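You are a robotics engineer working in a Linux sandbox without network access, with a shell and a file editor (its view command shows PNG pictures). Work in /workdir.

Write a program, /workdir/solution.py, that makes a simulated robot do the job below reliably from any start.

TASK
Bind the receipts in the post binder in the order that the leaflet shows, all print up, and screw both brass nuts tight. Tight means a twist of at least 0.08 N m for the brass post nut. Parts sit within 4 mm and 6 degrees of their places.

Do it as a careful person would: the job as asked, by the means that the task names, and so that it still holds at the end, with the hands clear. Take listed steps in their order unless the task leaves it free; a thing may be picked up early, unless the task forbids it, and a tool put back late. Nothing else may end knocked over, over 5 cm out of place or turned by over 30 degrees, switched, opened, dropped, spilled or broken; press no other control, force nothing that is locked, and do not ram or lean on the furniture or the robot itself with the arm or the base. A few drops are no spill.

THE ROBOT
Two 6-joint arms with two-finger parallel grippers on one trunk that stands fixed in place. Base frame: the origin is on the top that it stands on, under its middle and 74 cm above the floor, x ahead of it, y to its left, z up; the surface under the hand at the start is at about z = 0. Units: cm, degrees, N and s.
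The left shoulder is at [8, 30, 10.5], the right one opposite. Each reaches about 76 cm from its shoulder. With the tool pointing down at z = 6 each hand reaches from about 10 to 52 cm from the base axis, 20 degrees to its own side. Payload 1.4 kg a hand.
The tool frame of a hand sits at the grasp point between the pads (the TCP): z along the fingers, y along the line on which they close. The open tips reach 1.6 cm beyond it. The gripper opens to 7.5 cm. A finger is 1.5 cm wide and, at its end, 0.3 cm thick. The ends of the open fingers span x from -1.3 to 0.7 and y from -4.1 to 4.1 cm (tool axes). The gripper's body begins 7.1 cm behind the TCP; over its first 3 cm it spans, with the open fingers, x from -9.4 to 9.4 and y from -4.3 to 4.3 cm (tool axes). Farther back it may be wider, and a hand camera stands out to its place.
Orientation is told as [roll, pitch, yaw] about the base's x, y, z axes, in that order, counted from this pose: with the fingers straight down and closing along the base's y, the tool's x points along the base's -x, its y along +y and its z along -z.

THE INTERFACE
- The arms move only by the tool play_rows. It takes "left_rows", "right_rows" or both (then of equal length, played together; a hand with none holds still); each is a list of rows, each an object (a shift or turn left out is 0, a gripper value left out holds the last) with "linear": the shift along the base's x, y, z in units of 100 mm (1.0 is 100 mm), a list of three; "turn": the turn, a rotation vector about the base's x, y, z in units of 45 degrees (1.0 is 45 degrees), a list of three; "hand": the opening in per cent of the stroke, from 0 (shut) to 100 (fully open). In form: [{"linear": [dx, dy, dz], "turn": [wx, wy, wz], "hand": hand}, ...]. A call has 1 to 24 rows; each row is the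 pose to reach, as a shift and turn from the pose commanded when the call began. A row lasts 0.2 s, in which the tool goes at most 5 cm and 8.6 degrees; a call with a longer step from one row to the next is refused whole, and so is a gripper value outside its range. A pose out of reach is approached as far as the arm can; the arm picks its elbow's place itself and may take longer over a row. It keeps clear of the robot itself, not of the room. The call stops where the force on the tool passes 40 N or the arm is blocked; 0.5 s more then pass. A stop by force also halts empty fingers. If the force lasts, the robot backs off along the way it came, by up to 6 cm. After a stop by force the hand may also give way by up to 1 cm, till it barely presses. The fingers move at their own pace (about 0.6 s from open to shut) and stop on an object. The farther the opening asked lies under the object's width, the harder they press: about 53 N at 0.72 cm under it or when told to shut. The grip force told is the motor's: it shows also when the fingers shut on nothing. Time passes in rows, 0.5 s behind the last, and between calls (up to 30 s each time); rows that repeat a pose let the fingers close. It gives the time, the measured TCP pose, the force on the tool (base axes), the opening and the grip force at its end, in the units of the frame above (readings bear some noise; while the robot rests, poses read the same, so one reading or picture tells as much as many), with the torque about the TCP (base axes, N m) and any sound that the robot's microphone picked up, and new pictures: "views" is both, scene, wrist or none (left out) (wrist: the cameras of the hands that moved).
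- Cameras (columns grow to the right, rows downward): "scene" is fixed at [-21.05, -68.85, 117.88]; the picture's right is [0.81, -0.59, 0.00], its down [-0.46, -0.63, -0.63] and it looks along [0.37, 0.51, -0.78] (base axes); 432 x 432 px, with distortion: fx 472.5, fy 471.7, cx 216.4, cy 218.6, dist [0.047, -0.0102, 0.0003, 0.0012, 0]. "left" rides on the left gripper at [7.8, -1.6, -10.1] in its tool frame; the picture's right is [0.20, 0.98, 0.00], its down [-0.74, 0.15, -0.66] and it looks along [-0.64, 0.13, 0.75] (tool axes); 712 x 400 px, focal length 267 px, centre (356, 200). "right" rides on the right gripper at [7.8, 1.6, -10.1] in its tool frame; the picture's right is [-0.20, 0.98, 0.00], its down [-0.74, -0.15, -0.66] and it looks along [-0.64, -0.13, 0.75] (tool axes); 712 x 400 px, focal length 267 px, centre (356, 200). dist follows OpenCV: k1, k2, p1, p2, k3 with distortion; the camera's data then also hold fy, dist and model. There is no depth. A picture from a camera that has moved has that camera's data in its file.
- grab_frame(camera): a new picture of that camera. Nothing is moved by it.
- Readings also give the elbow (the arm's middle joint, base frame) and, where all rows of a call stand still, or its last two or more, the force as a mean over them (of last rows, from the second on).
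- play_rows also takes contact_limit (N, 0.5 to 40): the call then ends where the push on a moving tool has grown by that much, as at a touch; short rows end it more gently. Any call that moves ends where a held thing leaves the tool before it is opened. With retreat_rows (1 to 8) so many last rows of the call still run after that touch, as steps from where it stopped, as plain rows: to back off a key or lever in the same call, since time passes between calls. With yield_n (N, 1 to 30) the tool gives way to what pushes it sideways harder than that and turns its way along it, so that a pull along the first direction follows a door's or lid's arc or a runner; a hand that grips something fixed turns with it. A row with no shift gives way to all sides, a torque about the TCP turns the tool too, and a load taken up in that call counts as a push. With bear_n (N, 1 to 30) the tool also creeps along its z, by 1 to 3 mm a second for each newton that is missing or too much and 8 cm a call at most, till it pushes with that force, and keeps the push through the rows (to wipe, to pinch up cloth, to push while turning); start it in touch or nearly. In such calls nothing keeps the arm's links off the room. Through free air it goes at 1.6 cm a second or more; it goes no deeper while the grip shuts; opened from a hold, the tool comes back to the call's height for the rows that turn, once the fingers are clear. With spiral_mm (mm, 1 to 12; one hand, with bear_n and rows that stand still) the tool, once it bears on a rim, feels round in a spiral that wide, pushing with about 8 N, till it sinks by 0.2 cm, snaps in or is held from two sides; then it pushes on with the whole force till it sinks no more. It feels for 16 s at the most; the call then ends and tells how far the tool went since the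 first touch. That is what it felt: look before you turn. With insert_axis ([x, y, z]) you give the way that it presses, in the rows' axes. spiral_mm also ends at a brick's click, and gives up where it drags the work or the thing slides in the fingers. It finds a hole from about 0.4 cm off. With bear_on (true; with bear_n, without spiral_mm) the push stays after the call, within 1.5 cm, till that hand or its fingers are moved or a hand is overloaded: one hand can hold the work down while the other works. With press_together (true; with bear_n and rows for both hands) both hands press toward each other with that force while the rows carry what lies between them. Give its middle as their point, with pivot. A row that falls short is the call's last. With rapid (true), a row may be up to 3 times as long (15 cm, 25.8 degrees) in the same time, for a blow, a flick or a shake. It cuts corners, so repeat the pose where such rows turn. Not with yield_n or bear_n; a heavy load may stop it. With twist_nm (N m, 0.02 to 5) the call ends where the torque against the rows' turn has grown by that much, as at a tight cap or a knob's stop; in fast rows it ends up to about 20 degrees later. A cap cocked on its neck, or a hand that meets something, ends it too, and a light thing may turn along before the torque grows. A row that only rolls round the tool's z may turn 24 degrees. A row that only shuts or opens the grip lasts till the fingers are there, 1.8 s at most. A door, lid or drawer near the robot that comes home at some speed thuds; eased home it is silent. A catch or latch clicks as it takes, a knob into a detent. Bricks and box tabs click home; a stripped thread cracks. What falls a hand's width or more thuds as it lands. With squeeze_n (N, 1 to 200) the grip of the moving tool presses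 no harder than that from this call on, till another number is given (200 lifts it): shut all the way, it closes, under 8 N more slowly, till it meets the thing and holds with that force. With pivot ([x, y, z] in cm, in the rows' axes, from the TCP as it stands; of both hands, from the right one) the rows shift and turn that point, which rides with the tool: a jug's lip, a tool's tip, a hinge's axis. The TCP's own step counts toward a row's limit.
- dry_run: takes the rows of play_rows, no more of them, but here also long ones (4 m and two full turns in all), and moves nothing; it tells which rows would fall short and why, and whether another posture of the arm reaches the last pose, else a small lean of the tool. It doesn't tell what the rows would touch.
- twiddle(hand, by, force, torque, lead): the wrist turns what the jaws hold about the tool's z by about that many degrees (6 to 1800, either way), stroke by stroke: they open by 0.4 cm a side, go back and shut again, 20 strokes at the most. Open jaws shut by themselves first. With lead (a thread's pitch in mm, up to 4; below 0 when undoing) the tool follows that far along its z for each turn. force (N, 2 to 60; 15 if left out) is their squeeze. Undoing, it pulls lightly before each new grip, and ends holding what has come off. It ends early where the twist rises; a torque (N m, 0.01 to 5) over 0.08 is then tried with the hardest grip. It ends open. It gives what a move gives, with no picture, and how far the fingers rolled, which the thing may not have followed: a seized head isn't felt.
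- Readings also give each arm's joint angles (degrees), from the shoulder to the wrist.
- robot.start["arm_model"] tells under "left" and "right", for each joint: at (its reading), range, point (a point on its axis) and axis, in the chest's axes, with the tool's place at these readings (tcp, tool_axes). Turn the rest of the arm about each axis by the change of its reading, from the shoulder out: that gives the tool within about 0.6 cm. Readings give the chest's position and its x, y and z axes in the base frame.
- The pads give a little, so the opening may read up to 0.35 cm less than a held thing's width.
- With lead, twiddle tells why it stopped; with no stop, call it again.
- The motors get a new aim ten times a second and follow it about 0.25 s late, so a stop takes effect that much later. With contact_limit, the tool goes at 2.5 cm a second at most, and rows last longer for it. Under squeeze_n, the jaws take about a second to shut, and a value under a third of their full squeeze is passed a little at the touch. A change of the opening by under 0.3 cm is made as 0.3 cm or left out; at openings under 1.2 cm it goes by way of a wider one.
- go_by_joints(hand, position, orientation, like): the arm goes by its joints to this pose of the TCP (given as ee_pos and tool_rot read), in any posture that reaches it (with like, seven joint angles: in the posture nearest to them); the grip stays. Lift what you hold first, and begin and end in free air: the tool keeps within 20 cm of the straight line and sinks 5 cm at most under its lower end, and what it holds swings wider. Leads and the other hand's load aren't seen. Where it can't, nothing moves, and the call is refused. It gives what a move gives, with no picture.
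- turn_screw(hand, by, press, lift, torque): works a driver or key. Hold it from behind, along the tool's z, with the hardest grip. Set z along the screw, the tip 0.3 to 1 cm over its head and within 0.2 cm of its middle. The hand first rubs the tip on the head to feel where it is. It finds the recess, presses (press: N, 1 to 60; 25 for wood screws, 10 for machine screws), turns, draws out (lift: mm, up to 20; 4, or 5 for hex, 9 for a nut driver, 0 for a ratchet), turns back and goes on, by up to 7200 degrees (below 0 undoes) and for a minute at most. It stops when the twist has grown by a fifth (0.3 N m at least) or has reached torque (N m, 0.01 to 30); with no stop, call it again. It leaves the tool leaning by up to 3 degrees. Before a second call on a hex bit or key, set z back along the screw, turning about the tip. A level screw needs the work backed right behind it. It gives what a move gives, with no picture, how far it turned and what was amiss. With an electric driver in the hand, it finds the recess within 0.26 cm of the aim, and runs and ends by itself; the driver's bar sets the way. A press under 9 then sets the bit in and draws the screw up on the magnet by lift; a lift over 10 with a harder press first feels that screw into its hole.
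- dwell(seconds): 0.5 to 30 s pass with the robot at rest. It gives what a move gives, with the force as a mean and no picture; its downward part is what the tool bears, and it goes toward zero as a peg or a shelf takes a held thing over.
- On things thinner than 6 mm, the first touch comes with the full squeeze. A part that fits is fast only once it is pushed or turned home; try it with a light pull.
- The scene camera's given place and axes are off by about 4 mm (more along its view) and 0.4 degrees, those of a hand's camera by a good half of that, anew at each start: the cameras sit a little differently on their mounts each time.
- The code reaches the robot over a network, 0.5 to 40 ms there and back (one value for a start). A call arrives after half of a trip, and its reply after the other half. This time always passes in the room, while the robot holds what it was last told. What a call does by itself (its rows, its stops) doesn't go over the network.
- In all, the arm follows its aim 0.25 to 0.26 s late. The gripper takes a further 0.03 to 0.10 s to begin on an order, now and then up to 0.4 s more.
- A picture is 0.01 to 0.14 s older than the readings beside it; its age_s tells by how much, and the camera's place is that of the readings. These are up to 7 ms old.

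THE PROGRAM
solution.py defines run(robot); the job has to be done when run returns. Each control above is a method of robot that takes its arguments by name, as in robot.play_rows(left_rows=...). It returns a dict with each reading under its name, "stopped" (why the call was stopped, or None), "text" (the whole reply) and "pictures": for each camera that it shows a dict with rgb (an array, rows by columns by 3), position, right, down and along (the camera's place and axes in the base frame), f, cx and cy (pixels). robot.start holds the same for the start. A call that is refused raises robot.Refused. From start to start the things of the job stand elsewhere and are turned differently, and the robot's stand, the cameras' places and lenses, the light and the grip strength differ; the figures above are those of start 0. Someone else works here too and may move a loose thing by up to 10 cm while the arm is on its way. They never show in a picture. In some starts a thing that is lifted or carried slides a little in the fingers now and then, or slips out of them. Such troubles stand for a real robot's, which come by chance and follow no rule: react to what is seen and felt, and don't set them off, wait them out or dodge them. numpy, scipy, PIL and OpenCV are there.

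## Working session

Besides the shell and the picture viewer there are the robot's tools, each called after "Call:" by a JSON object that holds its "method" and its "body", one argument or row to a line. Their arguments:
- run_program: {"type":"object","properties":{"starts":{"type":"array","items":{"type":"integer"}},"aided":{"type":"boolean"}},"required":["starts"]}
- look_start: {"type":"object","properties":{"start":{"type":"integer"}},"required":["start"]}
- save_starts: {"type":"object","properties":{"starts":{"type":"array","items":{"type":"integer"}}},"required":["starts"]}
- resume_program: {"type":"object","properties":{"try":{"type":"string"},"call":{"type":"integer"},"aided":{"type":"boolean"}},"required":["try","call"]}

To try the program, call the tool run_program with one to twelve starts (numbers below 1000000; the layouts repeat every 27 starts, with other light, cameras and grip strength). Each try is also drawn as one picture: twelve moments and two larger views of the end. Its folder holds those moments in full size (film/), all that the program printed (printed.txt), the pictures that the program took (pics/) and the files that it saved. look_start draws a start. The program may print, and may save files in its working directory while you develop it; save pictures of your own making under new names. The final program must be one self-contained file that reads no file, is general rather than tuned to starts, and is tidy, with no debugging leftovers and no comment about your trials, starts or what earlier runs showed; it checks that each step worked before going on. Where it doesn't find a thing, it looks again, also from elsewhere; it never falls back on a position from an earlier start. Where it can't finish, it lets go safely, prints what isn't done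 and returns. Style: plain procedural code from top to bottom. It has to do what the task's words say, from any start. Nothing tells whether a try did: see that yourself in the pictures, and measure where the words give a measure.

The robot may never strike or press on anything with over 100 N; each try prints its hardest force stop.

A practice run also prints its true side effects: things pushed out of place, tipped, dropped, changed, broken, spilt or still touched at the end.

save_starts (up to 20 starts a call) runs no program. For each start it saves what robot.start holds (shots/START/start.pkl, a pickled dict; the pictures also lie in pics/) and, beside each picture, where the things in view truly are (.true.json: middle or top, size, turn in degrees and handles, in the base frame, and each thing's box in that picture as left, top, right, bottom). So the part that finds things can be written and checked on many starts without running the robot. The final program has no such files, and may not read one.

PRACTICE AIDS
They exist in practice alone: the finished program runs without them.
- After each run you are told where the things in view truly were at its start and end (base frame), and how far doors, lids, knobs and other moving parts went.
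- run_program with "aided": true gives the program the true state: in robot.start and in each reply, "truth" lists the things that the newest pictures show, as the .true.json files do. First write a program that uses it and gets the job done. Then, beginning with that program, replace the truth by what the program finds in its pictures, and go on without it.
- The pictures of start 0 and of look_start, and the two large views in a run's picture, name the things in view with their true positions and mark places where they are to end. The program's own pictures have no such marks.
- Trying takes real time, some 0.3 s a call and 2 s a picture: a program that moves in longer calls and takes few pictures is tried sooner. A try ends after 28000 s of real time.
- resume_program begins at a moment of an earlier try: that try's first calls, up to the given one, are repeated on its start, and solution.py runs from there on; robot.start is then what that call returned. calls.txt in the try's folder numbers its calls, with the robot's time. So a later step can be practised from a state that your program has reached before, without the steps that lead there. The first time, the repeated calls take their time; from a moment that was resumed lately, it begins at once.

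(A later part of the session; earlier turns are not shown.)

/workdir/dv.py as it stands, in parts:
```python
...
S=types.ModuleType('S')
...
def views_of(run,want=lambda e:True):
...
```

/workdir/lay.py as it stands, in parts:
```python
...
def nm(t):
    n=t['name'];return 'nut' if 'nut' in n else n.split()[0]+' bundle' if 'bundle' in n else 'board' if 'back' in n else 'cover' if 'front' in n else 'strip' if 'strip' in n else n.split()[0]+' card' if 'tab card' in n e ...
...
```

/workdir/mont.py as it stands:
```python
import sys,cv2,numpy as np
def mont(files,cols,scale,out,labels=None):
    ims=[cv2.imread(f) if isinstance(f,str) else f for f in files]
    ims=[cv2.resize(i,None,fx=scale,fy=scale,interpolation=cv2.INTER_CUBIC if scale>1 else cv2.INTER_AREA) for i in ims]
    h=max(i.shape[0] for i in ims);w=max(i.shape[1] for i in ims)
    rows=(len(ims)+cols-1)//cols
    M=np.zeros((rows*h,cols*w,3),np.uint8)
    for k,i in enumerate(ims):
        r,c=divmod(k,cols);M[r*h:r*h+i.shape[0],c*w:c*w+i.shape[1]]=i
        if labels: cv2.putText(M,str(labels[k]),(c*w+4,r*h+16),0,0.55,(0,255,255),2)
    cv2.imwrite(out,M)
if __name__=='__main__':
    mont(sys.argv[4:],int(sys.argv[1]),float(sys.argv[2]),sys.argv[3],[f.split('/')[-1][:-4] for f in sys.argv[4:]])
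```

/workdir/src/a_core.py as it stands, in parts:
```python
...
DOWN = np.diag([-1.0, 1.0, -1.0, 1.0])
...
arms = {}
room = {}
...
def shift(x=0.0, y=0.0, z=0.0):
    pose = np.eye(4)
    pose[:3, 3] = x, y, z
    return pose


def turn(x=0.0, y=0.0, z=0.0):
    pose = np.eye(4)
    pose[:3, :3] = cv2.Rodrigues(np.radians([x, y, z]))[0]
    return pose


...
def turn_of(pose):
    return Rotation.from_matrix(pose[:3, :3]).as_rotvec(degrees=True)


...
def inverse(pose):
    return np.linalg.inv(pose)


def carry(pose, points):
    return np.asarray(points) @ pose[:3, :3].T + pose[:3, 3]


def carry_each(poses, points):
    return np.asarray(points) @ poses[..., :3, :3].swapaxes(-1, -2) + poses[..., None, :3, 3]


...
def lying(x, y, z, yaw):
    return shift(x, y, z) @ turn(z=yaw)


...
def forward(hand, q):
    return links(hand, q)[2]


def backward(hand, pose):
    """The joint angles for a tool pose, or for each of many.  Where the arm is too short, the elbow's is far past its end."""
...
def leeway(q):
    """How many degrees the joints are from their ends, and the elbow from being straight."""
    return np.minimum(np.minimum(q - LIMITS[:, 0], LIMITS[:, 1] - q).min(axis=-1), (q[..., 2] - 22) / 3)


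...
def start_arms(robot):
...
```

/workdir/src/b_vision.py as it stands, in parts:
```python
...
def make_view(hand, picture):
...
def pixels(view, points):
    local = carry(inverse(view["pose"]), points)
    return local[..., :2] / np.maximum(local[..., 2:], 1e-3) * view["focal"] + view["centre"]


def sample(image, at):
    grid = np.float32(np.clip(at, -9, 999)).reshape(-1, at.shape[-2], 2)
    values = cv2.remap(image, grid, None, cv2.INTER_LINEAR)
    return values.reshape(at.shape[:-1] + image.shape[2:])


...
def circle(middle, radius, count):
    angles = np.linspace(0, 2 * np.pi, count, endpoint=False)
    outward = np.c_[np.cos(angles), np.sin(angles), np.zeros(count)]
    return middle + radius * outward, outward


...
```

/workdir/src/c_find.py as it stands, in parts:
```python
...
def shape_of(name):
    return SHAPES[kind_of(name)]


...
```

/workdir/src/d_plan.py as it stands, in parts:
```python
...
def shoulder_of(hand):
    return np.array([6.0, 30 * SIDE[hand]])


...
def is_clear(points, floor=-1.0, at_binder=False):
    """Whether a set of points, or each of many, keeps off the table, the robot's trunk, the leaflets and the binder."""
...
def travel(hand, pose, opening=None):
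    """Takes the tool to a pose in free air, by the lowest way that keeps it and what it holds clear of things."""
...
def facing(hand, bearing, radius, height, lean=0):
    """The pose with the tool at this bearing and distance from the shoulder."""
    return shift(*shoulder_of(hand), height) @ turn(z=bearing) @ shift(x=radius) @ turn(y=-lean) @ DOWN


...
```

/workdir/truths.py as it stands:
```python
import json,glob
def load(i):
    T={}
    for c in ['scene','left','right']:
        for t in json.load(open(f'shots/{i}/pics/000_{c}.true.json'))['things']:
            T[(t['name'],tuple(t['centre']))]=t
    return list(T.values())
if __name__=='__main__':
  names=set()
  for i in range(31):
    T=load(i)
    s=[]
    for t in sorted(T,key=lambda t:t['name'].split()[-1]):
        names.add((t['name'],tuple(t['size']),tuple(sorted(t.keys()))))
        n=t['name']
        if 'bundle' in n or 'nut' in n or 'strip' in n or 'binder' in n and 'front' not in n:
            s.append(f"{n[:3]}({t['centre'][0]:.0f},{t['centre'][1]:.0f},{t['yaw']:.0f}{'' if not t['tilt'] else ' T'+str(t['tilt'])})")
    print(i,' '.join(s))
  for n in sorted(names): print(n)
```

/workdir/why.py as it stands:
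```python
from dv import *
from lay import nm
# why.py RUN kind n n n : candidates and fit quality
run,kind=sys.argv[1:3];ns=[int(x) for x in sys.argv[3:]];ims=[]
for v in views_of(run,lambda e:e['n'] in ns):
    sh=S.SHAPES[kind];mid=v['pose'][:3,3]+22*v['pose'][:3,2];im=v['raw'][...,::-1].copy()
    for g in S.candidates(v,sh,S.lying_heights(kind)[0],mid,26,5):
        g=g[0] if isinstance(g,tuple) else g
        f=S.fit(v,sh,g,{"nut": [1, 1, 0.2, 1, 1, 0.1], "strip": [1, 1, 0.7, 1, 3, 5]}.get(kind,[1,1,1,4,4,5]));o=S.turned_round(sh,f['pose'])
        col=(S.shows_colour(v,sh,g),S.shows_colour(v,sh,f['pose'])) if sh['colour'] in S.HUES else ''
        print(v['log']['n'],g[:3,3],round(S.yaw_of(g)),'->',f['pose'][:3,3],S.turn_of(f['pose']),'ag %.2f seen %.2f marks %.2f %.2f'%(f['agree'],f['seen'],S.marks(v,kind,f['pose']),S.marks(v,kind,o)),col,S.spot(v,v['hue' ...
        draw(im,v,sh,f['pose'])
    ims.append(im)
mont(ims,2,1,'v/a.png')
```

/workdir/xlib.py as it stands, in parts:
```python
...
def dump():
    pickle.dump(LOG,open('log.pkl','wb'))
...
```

```bash
cd /workdir; cat > s5.py <<'EOF'
def dry(hand, poses):
    a = arms[hand]['aim']
    rows = [{"linear": ((p - a)[:3, 3] / 10).tolist(), "turn": (turn_of(p @ inverse(a)) / 45).tolist()} for p in poses]
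    return room['robot'].dry_run(**{hand + '_rows': rows})
def run(robot):
    start_arms(robot); hand = 'right'; out = []; rng = np.random.default_rng(0)
    travel(hand, facing(hand, 0, 26, 8))
    for k in range(700):
        bearing = rng.uniform(-75, 80); z = rng.choice([1.5, 1.5, 3, 6, 10, 13]); lean = rng.choice([-20, -10, 0, 0, 8, 16, 24, 32]); spin = rng.uniform(-115, 115); leanway = rng.random() < .7
        poses = []
        for r in np.arange(27, 7, -1.0):
            p = shift(*shoulder_of(hand), z) @ turn(z=bearing) @ shift(x=r)
            p = p @ (turn(z=spin) @ turn(y=-lean) if leanway else turn(y=-lean) @ turn(z=spin)) @ DOWN
            if leeway(backward(hand, p)) > 1: poses.append(p)
        if len(poses) < 4: continue
        q0, q1 = arms[hand]['q'], backward(hand, poses[0])
        poses = [forward(hand, q0 + (q1 - q0) * t) for t in (.25, .5, .75)] + poses
        try: r = dry(hand, poses)
        except robot.Refused as e: print('refused', e); continue
        out.append((bearing, z, lean, spin, leanway, poses, r['text']))
    pickle.dump(out, open('dry.pkl', 'wb')); print(len(out))
EOF
./mk s5.py; cat > t22.py <<'EOF'
from dv import *
import re,collections
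D=pickle.load(open(glob.glob('runs/026*/dry.pkl')[0],'rb'));B=[];OK=[];why=collections.Counter()
for b,z,lean,spin,lw,poses,text in D:
    m=re.search(r'\(row (\d+): ([^;]*)',text);k=int(m[1])-1 if m else len(poses)
    why[m[2] if m else None]+=1
    OK+=poses[3:k]
    if m and k>3 and 'body' in m[2]: B.append((b,z,lean,spin,lw,poses[k],poses[k-1]))
if __name__=='__main__':
  print(why,len(B))
  for b,z,lean,spin,lw,p,p0 in sorted(B,key=lambda x:x[0]):
    if S.is_clear(S.carry(p,S.BODY),floor=-9): print('%.0f'%b,z,lean,'%.0f'%spin,int(lw),'r %.0f'%np.linalg.norm(p[:2,3]-[6,-30]),S.carry(p,[[-4.4,0,-10],[-4.4,0,-17],[7.8,0,-10]]).round().tolist())
EOF
```

```text
(no output)
```

Call:
{"method": "run_program", "body": {
  "starts": [0],
  "aided": true
}}

```text
start 0: the program ran to its end; ended at 15 s after 683 calls; force stops 0; side effects: none; picture: runs/026_start0/film.png
truly, at the start (base frame, cm): green tab card middle [24.2, 39.5, 1.4], turned 9.0 degrees; green banded receipt bundle middle [39.1, -38.7, 0.5], turned 35.0 degrees; orange tab card middle [47.6, 31.4, 1.4], turned -11.0 degrees; orange banded receipt bundle middle [22.5, -25.1, 0.5], turned 23.0 degrees; blue tab card middle [26.8, 22.5, 1.4], turned 9.0 degrees; blue banded receipt bundle middle [61.9, -27.4, 0.5], turned 103.0 degrees; red tab card middle [46.0, 23.0, 1.4], turned -11.0 degrees; red banded receipt bundle middle [17.6, 0.3, 0.5], turned -56.0 degrees; yellow tab card middle [25.5, 31.0, 1.4], turned 9.0 degrees; yellow banded receipt bundle middle [41.6, -14.4, 0.5], turned 10.0 degrees; binder front cover middle [48.5, 40.0, 1.6], turned -11.0 degrees; steel clamp strip middle [49.0, -3.0, 1.6], turned -117.0 degrees; brass post nut middle [45.6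, -24.4, 0.7], turned -151.0 degrees; brass post nut middle [37.8, -26.4, 0.7], turned -145.0 degrees; card rest middle [46.9, 31.6, 0.7], turned -101.0 degrees; card rest middle [24.8, 30.9, 0.7], turned -81.0 degrees
truly, at the end (base frame, cm): green tab card middle [24.2, 39.5, 1.4], turned 9.0 degrees; green banded receipt bundle middle [39.1, -38.7, 0.5], turned 35.0 degrees; orange tab card middle [47.6, 31.4, 1.4], turned -11.0 degrees; orange banded receipt bundle middle [22.5, -25.1, 0.5], turned 23.0 degrees; blue tab card middle [26.8, 22.5, 1.4], turned 9.0 degrees; blue banded receipt bundle middle [61.9, -27.4, 0.5], turned 103.0 degrees; red tab card middle [46.0, 23.0, 1.4], turned -11.0 degrees; red banded receipt bundle middle [17.6, 0.3, 0.5], turned -56.0 degrees; yellow tab card middle [25.5, 31.0, 1.4], turned 9.0 degrees; yellow banded receipt bundle middle [41.6, -14.4, 0.5], turned 10.0 degrees; binder front cover middle [48.5, 40.0, 1.6], turned -11.0 degrees; steel clamp strip middle [49.0, -3.0, 1.6], turned -117.0 degrees; brass post nut middle [45.6, -24.4, 0.7], turned -151.0 degrees; brass post nut middle [37.8, -26.4, 0.7], turned -145.0 degrees; card rest middle [46.9, 31.6, 0.7], turned -101.0 degrees; card rest middle [24.8, 30.9, 0.7], turned -81.0 degrees
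682
```

```bash
cd /workdir; python3 t22.py | awk 'NR==1 || NR%6==0' | head -50
```

```text
Counter({"the arm would meet the robot's body": 569, None: 110, 'joint 6 at its end (1 is at the shoulder)': 3}) 565
-73 3.0 8 -71 0 r 16 [[7.0, -47.0, 13.0], [7.0, -46.0, 20.0], [17.0, -39.0, 13.0]]
-70 3.0 0 77 1 r 14 [[15.0, -43.0, 13.0], [15.0, -43.0, 20.0], [3.0, -44.0, 13.0]]
-68 6.0 24 94 0 r 15 [[14.0, -38.0, 15.0], [13.0, -36.0, 21.0], [3.0, -43.0, 15.0]]
-65 3.0 -20 -56 1 r 14 [[8.0, -49.0, 11.0], [7.0, -51.0, 17.0], [14.0, -39.0, 15.0]]
-63 3.0 32 -73 1 r 14 [[14.0, -41.0, 14.0], [16.0, -39.0, 20.0], [21.0, -34.0, 7.0]]
-57 1.5 -10 94 0 r 13 [[18.0, -40.0, 11.0], [18.0, -41.0, 18.0], [8.0, -47.0, 11.0]]
-52 1.5 -10 97 0 r 12 [[18.0, -38.0, 11.0], [18.0, -39.0, 18.0], [9.0, -46.0, 11.0]]
-44 3.0 0 -77 1 r 13 [[13.0, -43.0, 13.0], [13.0, -43.0, 20.0], [19.0, -32.0, 13.0]]
-31 3.0 -10 81 1 r 12 [[20.0, -32.0, 12.0], [21.0, -31.0, 19.0], [12.0, -41.0, 14.0]]
-26 1.5 0 92 1 r 12 [[19.0, -31.0, 11.0], [19.0, -31.0, 18.0], [14.0, -42.0, 11.0]]
-22 1.5 32 -95 0 r 16 [[14.0, -38.0, 10.0], [10.0, -37.0, 16.0], [19.0, -27.0, 10.0]]
-18 1.5 16 -87 1 r 12 [[17.0, -35.0, 12.0], [18.0, -33.0, 19.0], [20.0, -24.0, 9.0]]
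-10 3.0 0 -84 1 r 12 [[17.0, -37.0, 13.0], [17.0, -37.0, 20.0], [18.0, -24.0, 13.0]]
2 1.5 -10 99 1 r 12 [[17.0, -24.0, 11.0], [17.0, -22.0, 17.0], [19.0, -35.0, 13.0]]
9 6.0 32 73 1 r 13 [[19.0, -29.0, 17.0], [18.0, -33.0, 23.0], [17.0, -40.0, 10.0]]
14 3.0 -10 -114 1 r 14 [[19.0, -33.0, 12.0], [18.0, -34.0, 19.0], [21.0, -21.0, 14.0]]
20 10.0 0 114 0 r 12 [[14.0, -23.0, 20.0], [14.0, -23.0, 27.0], [23.0, -31.0, 20.0]]
29 6.0 32 98 0 r 15 [[12.0, -22.0, 14.0], [9.0, -24.0, 20.0], [19.0, -32.0, 15.0]]
32 3.0 32 74 1 r 13 [[17.0, -25.0, 14.0], [18.0, -28.0, 20.0], [20.0, -35.0, 7.0]]
35 1.5 0 90 1 r 14 [[15.0, -18.0, 12.0], [15.0, -18.0, 18.0], [22.0, -28.0, 12.0]]
40 3.0 8 74 1 r 13 [[15.0, -19.0, 14.0], [15.0, -20.0, 20.0], [20.0, -30.0, 12.0]]
49 6.0 -10 -101 1 r 12 [[18.0, -26.0, 15.0], [18.0, -27.0, 22.0], [10.0, -16.0, 17.0]]
53 6.0 -20 50 1 r 13 [[12.0, -12.0, 14.0], [12.0, -10.0, 20.0], [15.0, -23.0, 18.0]]
56 1.5 0 110 0 r 17 [[11.0, -15.0, 12.0], [11.0, -15.0, 18.0], [23.0, -18.0, 12.0]]
59 1.5 0 88 0 r 15 [[10.0, -15.0, 12.0], [10.0, -15.0, 18.0], [20.0, -21.0, 12.0]]
63 1.5 24 -84 0 r 17 [[16.0, -20.0, 11.0], [15.0, -23.0, 17.0], [5.0, -16.0, 10.0]]
66 1.5 24 82 1 r 15 [[12.0, -16.0, 12.0], [15.0, -18.0, 19.0], [22.0, -22.0, 7.0]]
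69 3.0 0 79 0 r 15 [[8.0, -14.0, 13.0], [8.0, -14.0, 20.0], [18.0, -20.0, 13.0]]
76 1.5 24 -89 0 r 19 [[14.0, -16.0, 11.0], [13.0, -19.0, 17.0], [2.0, -14.0, 11.0]]
```

```bash
cd /workdir; cat > t23.py <<'EOF'
from t22 import *
OK=np.array(OK);F=np.array([b[5] for b in B])
ims=[]
for pt in ([-4.4,0,-10],[-4.4,0,-17],[7.8,0,-10]):
  for mode in (0,1):
    im=np.full((420,420,3),255,np.uint8)
    for P,col,r in((OK,(0,170,0),1),(F,(0,0,255),2)):
        for x,y,z in S.carry_each(P,[pt])[:,0]:
            u=(int(60+x*9),int(210-(y+30)*9)) if mode==0 else (int(np.hypot(x-6,y+30)*14),int(410-z*12))
            cv2.circle(im,u,r,col,-1)
    if mode==0: cv2.circle(im,(114,210),4,(0,0,0),-1);[cv2.circle(im,(114,210),9*k,(200,200,200)) for k in(5,10,15)]
    else: [cv2.line(im,(14*k,0),(14*k,420),(200,200,200)) for k in(5,10,15)];[cv2.line(im,(0,410-12*k),(420,410-12*k),(200,200,200)) for k in(10,20)]
    ims.append(im)
mont(ims[::2]+ims[1::2],3,1,'v/a.png')
EOF
python3 t23.py
```

```text
(no output)
```

View /workdir/v/a.png

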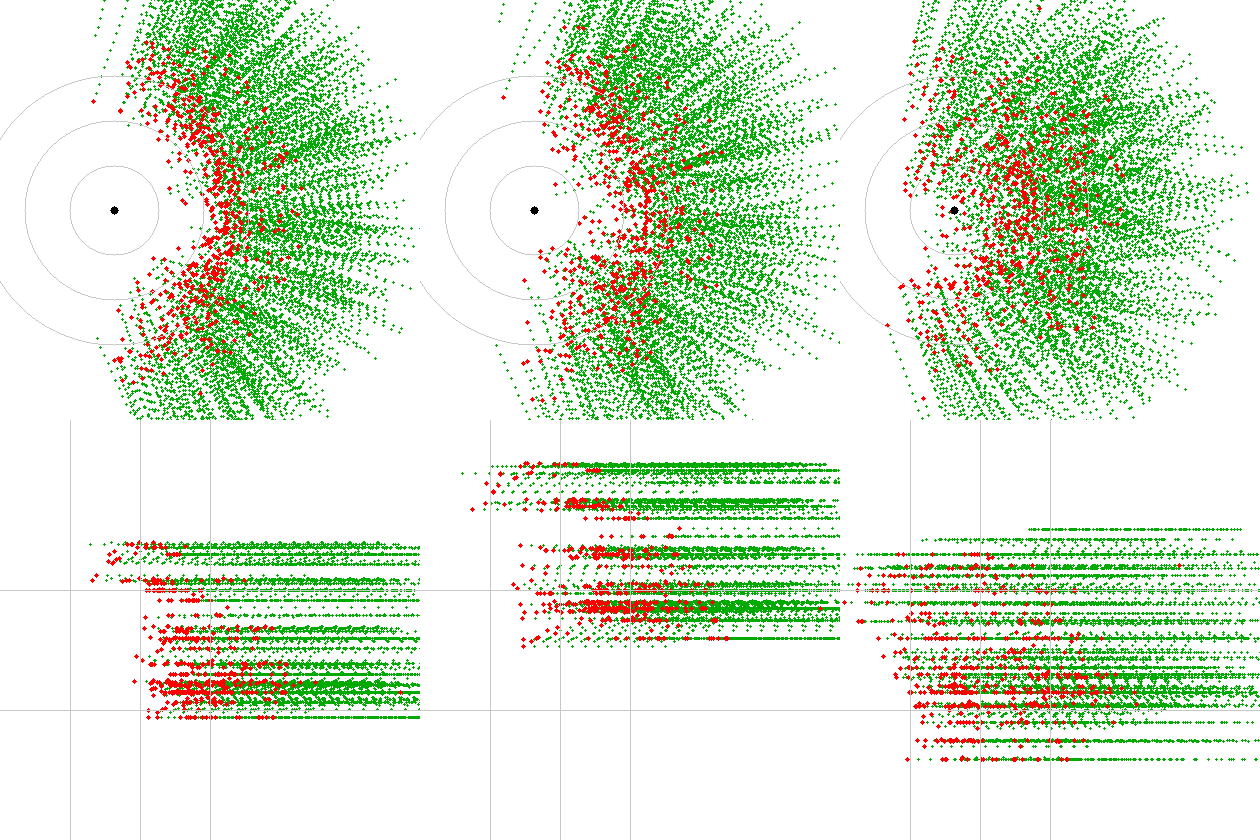

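```bash
cd /workdir; cat > t23.py <<'EOF'
from t22 import *
from scipy.optimize import differential_evolution as de
OK=np.array(OK);F=np.array([b[5] for b in B])
OK=OK[np.linalg.norm(OK[:,:2,3]-[6,-30],axis=1)<23]
def gap(P,p):
    hx,hy,h,cx,z1,r1,x2,z2,r2,r3=p
    pts=np.array([[-4.4,0,z1],[x2,0,z2],[0,0,-2]]);W=S.carry_each(P,pts)
    d=np.linalg.norm(np.maximum(np.stack([np.abs(W[...,0]-cx)-hx,np.abs(W[...,1]+30)-hy,W[...,2]-h],-1),0),axis=-1)
    return (d-[r1,r2,r3]).min(1)
def cost(p): return np.maximum(gap(F,p),0).sum()*3+np.maximum(-gap(OK,p),0).sum()
r=de(cost,[(0,10),(0,12),(0,22),(0,9),(-20,-5),(0,14),(2,12),(-14,-5),(0,10),(0,12)],seed=0,maxiter=150,popsize=12,tol=1e-3,polish=False)
print(r.x,r.fun,np.percentile(gap(F,r.x),[5,50,90,99,100]),np.percentile(gap(OK,r.x),[0,1,5]),len(OK))
g=gap(F,r.x)
for k in np.argsort(-g)[:8]: print('%.1f'%g[k],np.round(B[k][:5]),F[k][:3,3])
EOF
time python3 t23.py
```

```text
[ 0.01  2.11  8.55  5.78 -5.17 13.9  10.17 -9.1   6.89  9.31] 923.9294389491623 [-2.57 -0.72  1.    2.18 13.86] [-3.03 -1.68 -0.45] 6580
13.9 [ 75.  10. -20.  60.   1.] [12.69 -4.87 10.  ]
9.6 [75.  2.  0. 37.  0.] [12.34 -5.82  1.5 ]
3.8 [-56.   2.  32.  42.   0.] [ 18.31 -48.24   1.5 ]
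2.8 [-64.   2.  32.  17.   1.] [ 16.68 -51.49   1.5 ]
2.3 [80.  2. 24. 52.  1.] [  9.1  -13.28   1.5 ]
2.2 [59.  2.  0. 53.  0.] [ 13.71 -17.13   1.5 ]
2.2 [-67.   2.   0. -52.   1.] [ 11.79 -43.84   1.5 ]
2.0 [23.  6.  0. 30.  1.] [ 17.97 -24.92   6.  ]
real	0m51.271s
user	0m50.991s
sys	0m0.087s
```

```bash
cd /workdir; python3 - <<'EOF'
from dv import *
for run in ('018_start32','018_start30','018_start51','018_start38'):
    L=json.load(open(f'runs/{run}/layout.json'));y=[t for t in L if t['name']=='yellow tab card'][0];p=np.array(y['centre']);out=[]
    for v in views_of(run,lambda e:not e['bound'] and e['tag']=='look_at'):
        u=S.pixels(v,p)
        if 20<u[0]<690 and 20<u[1]<380 and S.carry(S.inverse(v['pose']),p)[2]>0: out.append((v['log']['n'],u.round().tolist(),int(v['clear'][int(u[1]),int(u[0])])))
    print(run,p,out)
EOF
```

```text
018_start32 [18.3 53.1  1.4] [(22, [437.0, 57.0], 1), (41, [559.0, 348.0], 1), (44, [424.0, 169.0], 1)]
018_start30 [21.6 32.1  1.4] [(22, [497.0, 308.0], 1), (29, [344.0, 122.0], 1), (37, [451.0, 113.0], 1)]
018_start51 [19.4 28.8  1.4] [(17, [516.0, 307.0], 1), (59, [345.0, 101.0], 1), (88, [458.0, 92.0], 1), (99, [457.0, 307.0], 0)]
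018_start38 [17.2 56.6  1.4] [(14, [401.0, 176.0], 1), (37, [505.0, 357.0], 0), (46, [667.0, 64.0], 1)]
```

```bash
cd /workdir; python3 why.py 018_start30 'yellow card' 29 37 | cut -c1-200; cp v/a.png v/b.png;  python3 why.py 018_start51 'yellow card' 59 88| cut -c1-200; python3 -c "
from mont import mont
mont(['v/b.png','v/a.png'],1,1,'v/a.png')"
```

```text
29 [21.55 31.64  1.5 ] 0 -> [22.27 32.17  1.13] [ 0.56  4.54 -2.46] ag 0.60 seen 0.89 marks 0.03 0.07 (False, False) [ 0.05 -0.65]
```

View /workdir/v/a.png

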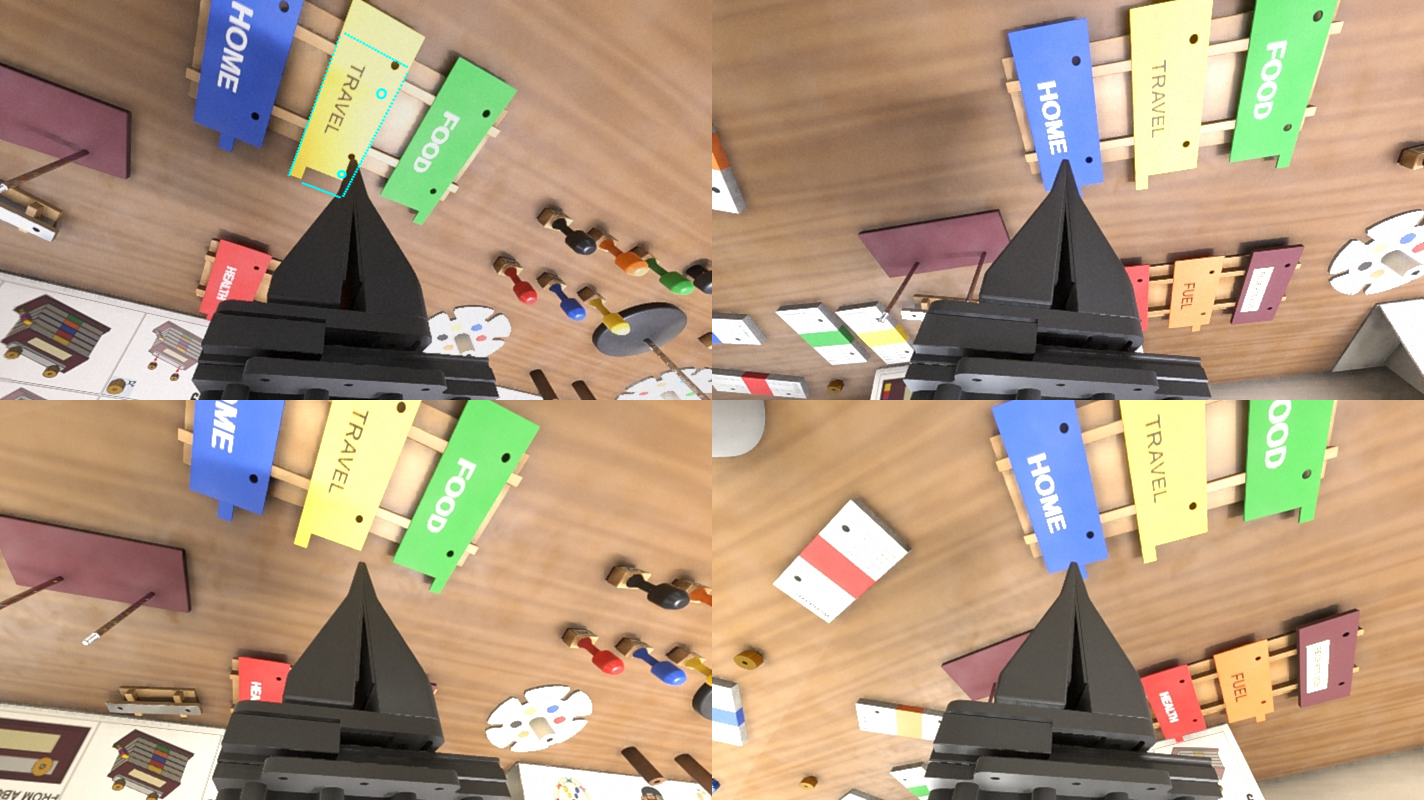

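Call:
{"method": "save_starts", "body": {
  "starts": [100,101,102,103,104,105,106,107,108,109,110,111,112,113,114,115,116,117,118,119]
}}

```text
shots/100: start.pkl, pics/000_scene.true.json, pics/000_right.true.json, pics/000_left.true.json
shots/101: start.pkl, pics/000_scene.true.json, pics/000_right.true.json, pics/000_left.true.json
shots/102: start.pkl, pics/000_scene.true.json, pics/000_right.true.json, pics/000_left.true.json
shots/103: start.pkl, pics/000_scene.true.json, pics/000_right.true.json, pics/000_left.true.json
shots/104: start.pkl, pics/000_scene.true.json, pics/000_right.true.json, pics/000_left.true.json
shots/105: start.pkl, pics/000_scene.true.json, pics/000_right.true.json, pics/000_left.true.json
shots/106: start.pkl, pics/000_scene.true.json, pics/000_right.true.json, pics/000_left.true.json
shots/107: start.pkl, pics/000_scene.true.json, pics/000_right.true.json, pics/000_left.true.json
shots/108: start.pkl, pics/000_scene.true.json, pics/000_right.true.json, pics/000_left.true.json
shots/109: start.pkl, pics/000_scene.true.json, pics/000_right.true.json, pics/000_left.true.json
shots/110: start.pkl, pics/000_scene.true.json, pics/000_right.true.json, pics/000_left.true.json
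shots/111: start.pkl, pics/000_scene.true.json, pics/000_right.true.json, pics/000_left.true.json
shots/112: start.pkl, pics/000_scene.true.json, pics/000_right.true.json, pics/000_left.true.json
shots/113: start.pkl, pics/000_scene.true.json, pics/000_right.true.json, pics/000_left.true.json
shots/114: start.pkl, pics/000_scene.true.json, pics/000_right.true.json, pics/000_left.true.json
shots/115: start.pkl, pics/000_scene.true.json, pics/000_right.true.json, pics/000_left.true.json
shots/116: start.pkl, pics/000_scene.true.json, pics/000_right.true.json, pics/000_left.true.json
shots/117: start.pkl, pics/000_scene.true.json, pics/000_right.true.json, pics/000_left.true.json
shots/118: start.pkl, pics/000_scene.true.json, pics/000_right.true.json, pics/000_left.true.json
shots/119: start.pkl, pics/000_scene.true.json, pics/000_right.true.json, pics/000_left.true.json
```

Call:
{"method": "save_starts", "body": {
  "starts": [120,121,122,123,124,125,126,127,128,129,130,131,132,133,134,135,136,137,138,139]
}}

```text
shots/120: start.pkl, pics/000_scene.true.json, pics/000_right.true.json, pics/000_left.true.json
shots/121: start.pkl, pics/000_scene.true.json, pics/000_right.true.json, pics/000_left.true.json
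shots/122: start.pkl, pics/000_scene.true.json, pics/000_right.true.json, pics/000_left.true.json
shots/123: start.pkl, pics/000_scene.true.json, pics/000_right.true.json, pics/000_left.true.json
shots/124: start.pkl, pics/000_scene.true.json, pics/000_right.true.json, pics/000_left.true.json
shots/125: start.pkl, pics/000_scene.true.json, pics/000_right.true.json, pics/000_left.true.json
shots/126: start.pkl, pics/000_scene.true.json, pics/000_right.true.json, pics/000_left.true.json
shots/127: start.pkl, pics/000_scene.true.json, pics/000_right.true.json, pics/000_left.true.json
shots/128: start.pkl, pics/000_scene.true.json, pics/000_right.true.json, pics/000_left.true.json
shots/129: start.pkl, pics/000_scene.true.json, pics/000_right.true.json, pics/000_left.true.json
shots/130: start.pkl, pics/000_scene.true.json, pics/000_right.true.json, pics/000_left.true.json
shots/131: start.pkl, pics/000_scene.true.json, pics/000_right.true.json, pics/000_left.true.json
shots/132: start.pkl, pics/000_scene.true.json, pics/000_right.true.json, pics/000_left.true.json
shots/133: start.pkl, pics/000_scene.true.json, pics/000_right.true.json, pics/000_left.true.json
shots/134: start.pkl, pics/000_scene.true.json, pics/000_right.true.json, pics/000_left.true.json
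shots/135: start.pkl, pics/000_scene.true.json, pics/000_right.true.json, pics/000_left.true.json
shots/136: start.pkl, pics/000_scene.true.json, pics/000_right.true.json, pics/000_left.true.json
shots/137: start.pkl, pics/000_scene.true.json, pics/000_right.true.json, pics/000_left.true.json
shots/138: start.pkl, pics/000_scene.true.json, pics/000_right.true.json, pics/000_left.true.json
shots/139: start.pkl, pics/000_scene.true.json, pics/000_right.true.json, pics/000_left.true.json
```

```bash
cd /workdir; ls shots/100 shots/100/pics; python3 -c "
import json;d=json.load(open('shots/100/pics/000_left.true.json'));print(str(d)[:700])"; cat lay.py | head -30
```

```text
shots/100:
pics
start.pkl

shots/100/pics:
000_left.json
000_left.png
000_left.true.json
000_right.json
000_right.png
000_right.true.json
000_scene.json
000_scene.png
000_scene.true.json
{'time_s': 0.0, 'things': [{'name': 'green tab card', 'centre': [27.9, 33.2, 1.4], 'size': [14.4, 5.6, 0.2], 'yaw': -27.0, 'tilt': 0, 'foot_top_z': [1.3, 1.5], 'box': [401, 0, 454, 50]}, {'name': 'green banded receipt bundle', 'centre': [39.3, -29.8, 0.5], 'size': [13.0, 5.6, 0.9], 'yaw': 16.0, 'tilt': 0, 'foot_top_z': [0.0, 0.9]}, {'name': 'orange tab card', 'centre': [47.2, 21.8, 1.4], 'size': [14.4, 5.6, 0.2], 'yaw': 0.0, 'tilt': 0, 'foot_top_z': [1.3, 1.5], 'box': [217, 85, 295, 228]}, {'name': 'orange banded receipt bundle', 'centre': [20.9, -23.2, 0.5], 'size': [13.0, 5.6, 0.9], 'yaw': -46.0, 'tilt': 0, 'foot_top_z': [0.0, 0.9]}, {'name': 'blue tab card', 'centre': [20.1, 17.9, 1.4], '
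from dv import *
import truths
def nm(t):
    n=t['name'];return 'nut' if 'nut' in n else n.split()[0]+' bundle' if 'bundle' in n else 'board' if 'back' in n else 'cover' if 'front' in n else 'strip' if 'strip' in n else n.split()[0]+' card' if 'tab card' in n else None
COL=dict(green=(0,160,0),orange=(0,140,255),blue=(255,80,0),red=(0,0,255),yellow=(0,210,230),cover=(90,30,120),board=(90,30,120),strip=(120,120,120),first=(0,120,160),second=(0,120,160))
def px(p): return np.int32(np.c_[(80-p[...,1])*2.6,(70-p[...,0])*2.6]*8)
def plot(label,extra=()):
    im=np.full((200,416,3),255,np.uint8)
    for y in(30,-30):
        for r in(7,18,48): cv2.circle(im,tuple(px(np.array([[6,y]]))[0]),int(r*2.6*8),(200,200,200),1,cv2.LINE_AA,3)
    m=S.room['middle'];cv2.line(im,*map(tuple,px(np.array([[54.5,m-21],[54.5,m+21]]))),(0,0,0),2,cv2.LINE_AA,3)
    for n,p in list(S.things.items())+list(extra):
        L,W,_=S.shape_of(n)['size'];P=S.carry(p,[(a*L/2,b*W/2,0) for a,b in((-1,-1),(1,-1),(1,1),(-1,1))]);c=COL[n.split()[0]]
        (cv2.fillPoly(im,[px(P)],c,cv2.LINE_AA,3) if 'bundle' not in n else cv2.polylines(im,[px(P)],True,c,2,cv2.LINE_AA,3))
        if L>5: cv2.circle(im,tuple(px(S.carry(p,[(4.5,1.7,0)]))[0]),16,(0,0,0),-1,cv2.LINE_AA,3)
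    cv2.putText(im,label,(3,14),0,.5,(0,0,0),1);return im
def load_layout(i):
    S.start_arms(types.SimpleNamespace(start=pickle.load(open('/workdir/shots/0/start.pkl','rb'))));S.things.clear();S.bound.clear()
    f=f'/workdir/layouts/{i%27}.json';T=json.load(open(f)) if os.path.exists(f) else truths.load(i)
    b=[t for t in T if nm(t)=='board'];yb=b[0]['centre'][1] if b else Y[i]
    S.room.update({'moved':set(),'rests':[],'no nut':[],'failed':[],'middle':yb+.7,'hints':[],'lost at':{}});S.things['board']=S.lying(32.5,yb+.7,.7,-90)
    k=0
    for t in T:
        n=nm(t)
        if n=='nut': n=S.NUTS[k%2];k+=1
        if n and n!='board': S.things[n]=S.lying(*t['centre'][:2],t['foot_top_z'][1],t['yaw'])@S.shift(x=-.7*('card' in n))
    S.room['rests']={n:p for n,p in S.things.items() if 'card' in n or n in('cover','strip')}
    return yb
Y={0:2.4,1:-2.6,2:-12.6,3:7.4,4:-12.6,5:27.4,6:17.4,7:17.4,8:-12.6,11:37.4,14:-22.6,17:37.4,21:-22.6,23:-22.6,25:12.4,9:2.4,12:-2.6,13:2.4,15:-7.6,16:-7.6,18:2.4,19:-2.6,20:-7.6,22:7.4,24:2.4,26:7.4,10:2.4}
Y.update({9:7.4,13:7.4,18:7.4,24:7.4,10:7.4,3:12.4,15:-2.6,16:-2.6,20:-2.6,22:7.4,26:7.4})
```

```bash
cd /workdir; cat > t24.py <<'EOF'
from lay import *
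D=[]
def add(v,t,tag,useb):
    n=nm(t)
    if not n or t['foot_top_z'][0]>2: return
    sh=S.shape_of(n if n!='nut' else 'first nut');top=.7 if n=='board' else t['foot_top_z'][1]
    pose=S.lying(*t['centre'][:2],top,t['yaw']);L,W,H=t['size']
    if S.carry(S.inverse(v['pose']),pose[:3,3])[2]<6 or np.linalg.norm(pose[:3,3]-v['pose'][:3,3])>42: return
    d=np.zeros(2)
    if useb:
        b=t.get('box')
        if not b: return
        C=S.pixels(v,S.carry(S.lying(*t['centre'],t['yaw']),[(a*L/2,c*W/2,e*H/2) for a in(-1,1) for c in(-1,1) for e in(-1,1)]))
        for k,lim in((0,711),(1,399)):
            e=[b[k]-C[:,k].min()]*(b[k]>1)+[b[k+2]-C[:,k].max()]*(b[k+2]<lim-1)
            if not e: return
            d[k]=np.mean(e)
    elif n in('nut','strip'): return
    regs={sh['colour']+str(s):[(s*x,y,0) for x in(3,3.5,4,4.5,5) for y in(-1,-.5,0,.5,1)] for s in(-1,1)}
    if n=='cover': regs={'maroon1':[(x,y,0) for x in(-3,-2,-1,0,1,2,3) for y in(1.2,1.5,1.8)]}
    if n=='nut': regs={'brass1':S.circle(np.zeros(3),.7,16)[0]}
    if n=='strip': regs={'steel1':[(x,0,0) for x in np.linspace(-3,3,13)]}
    if 'bundle' in n and useb: regs['band '+n.split()[0]+'1']=[(x,y,0) for x in(-.5,0,.5) for y in(-1,0,1)]
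    for k,P in regs.items():
        at=(S.pixels(v,S.carry(pose,P))+d)[None]
        if S.sample(v['clear'],at).min()<1: continue
        rgb=S.sample(v['rgb'],at)[0]
        if np.median(np.abs(np.log(rgb+10)-np.log(np.median(rgb,0)+10)))>.12: continue
        D.append((k.rstrip('-1'),tag,np.median(rgb,0),v['wood']))
def wood(v):
    logs=np.log(v['rgb']+10);hue=(logs[...,[0,2]]-logs[...,[1]])[::8,::8];w=np.linalg.norm(hue-S.WOOD,axis=2)<.15
    v['wood']=np.median(v['rgb'][::8,::8][w],0) if w.sum()>50 else np.full(3,np.nan)
    P=v['rgb'][::8,::8][w]
    for k in np.random.default_rng(0).integers(0,len(P),4) if len(P)>50 else []: D.append(('wood','',P[k],v['wood']))
for d in glob.glob('shots/*'):
    st=pickle.load(open(d+'/start.pkl','rb'));S.start_arms(types.SimpleNamespace(start=st))
    for h in S.SIDE:
        v=S.make_view(h,st['pictures'][h]);wood(v)
        for t in json.load(open(f'{d}/pics/000_{h}.true.json'))['things']: add(v,t,d+h,True)
for r in glob.glob('runs/01[678]*'):
    L=json.load(open(r+'/layout.json')) if os.path.exists(r+'/layout.json') else []
    for v in views_of(r[5:],lambda e:not e['bound'] and not e['holds'] and e['n']<60):
        wood(v)
        for t in L: add(v,t,r,False)
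pickle.dump(D,open('colours.pkl','wb'));print(len(D))
EOF
python3 t24.py; cat > t25.py <<'EOF'
from dv import *
D=pickle.load(open('colours.pkl','rb'))
im=np.full((900,1000,3),255,np.uint8)
def px(h): return (int(400+h[0]*350),int(350-h[1]*350))
C=dict(green=(0,160,0),orange=(0,110,255),blue=(255,80,0),red=(0,0,255),yellow=(0,200,210),maroon=(90,30,120),steel=(120,120,120),brass=(0,90,120),paper=(0,0,0),wood=(150,190,230))
for x in np.arange(-1,1.7,.2): cv2.line(im,px((x,-2)),px((x,2)),(225,225,225));cv2.putText(im,'%.1f'%x,px((x,.95)),0,.4,(0,0,0))
for y in np.arange(-1.6,1.1,.2): cv2.line(im,px((-2,y)),px((2,y)),(225,225,225));cv2.putText(im,'%.1f'%y,px((-1.1,y)),0,.4,(0,0,0))
def hue(c): l=np.log(c+10);return l[[0,2]]-l[1]
for k,tag,c,w in sorted(D,key=lambda d:d[0]!='wood'):
    if np.isnan(w[0]): continue
    h=hue(c)-hue(w)+S.WOOD;col=C[k.split()[-1]]
    if 'band' in k: cv2.drawMarker(im,px(h),col,cv2.MARKER_TILTED_CROSS,5)
    else: cv2.circle(im,px(h),3,col,1 if c.max()>248 else -1)
cv2.imwrite('v/a.png',im)
W=np.array([hue(d[3]) for d in D]);print(np.nanpercentile(W,[1,50,99],axis=0))
EOF
python3 t25.py
```

```text
2928
[[ 0.12 -0.32]
 [ 0.22 -0.26]
 [ 0.29 -0.18]]
```

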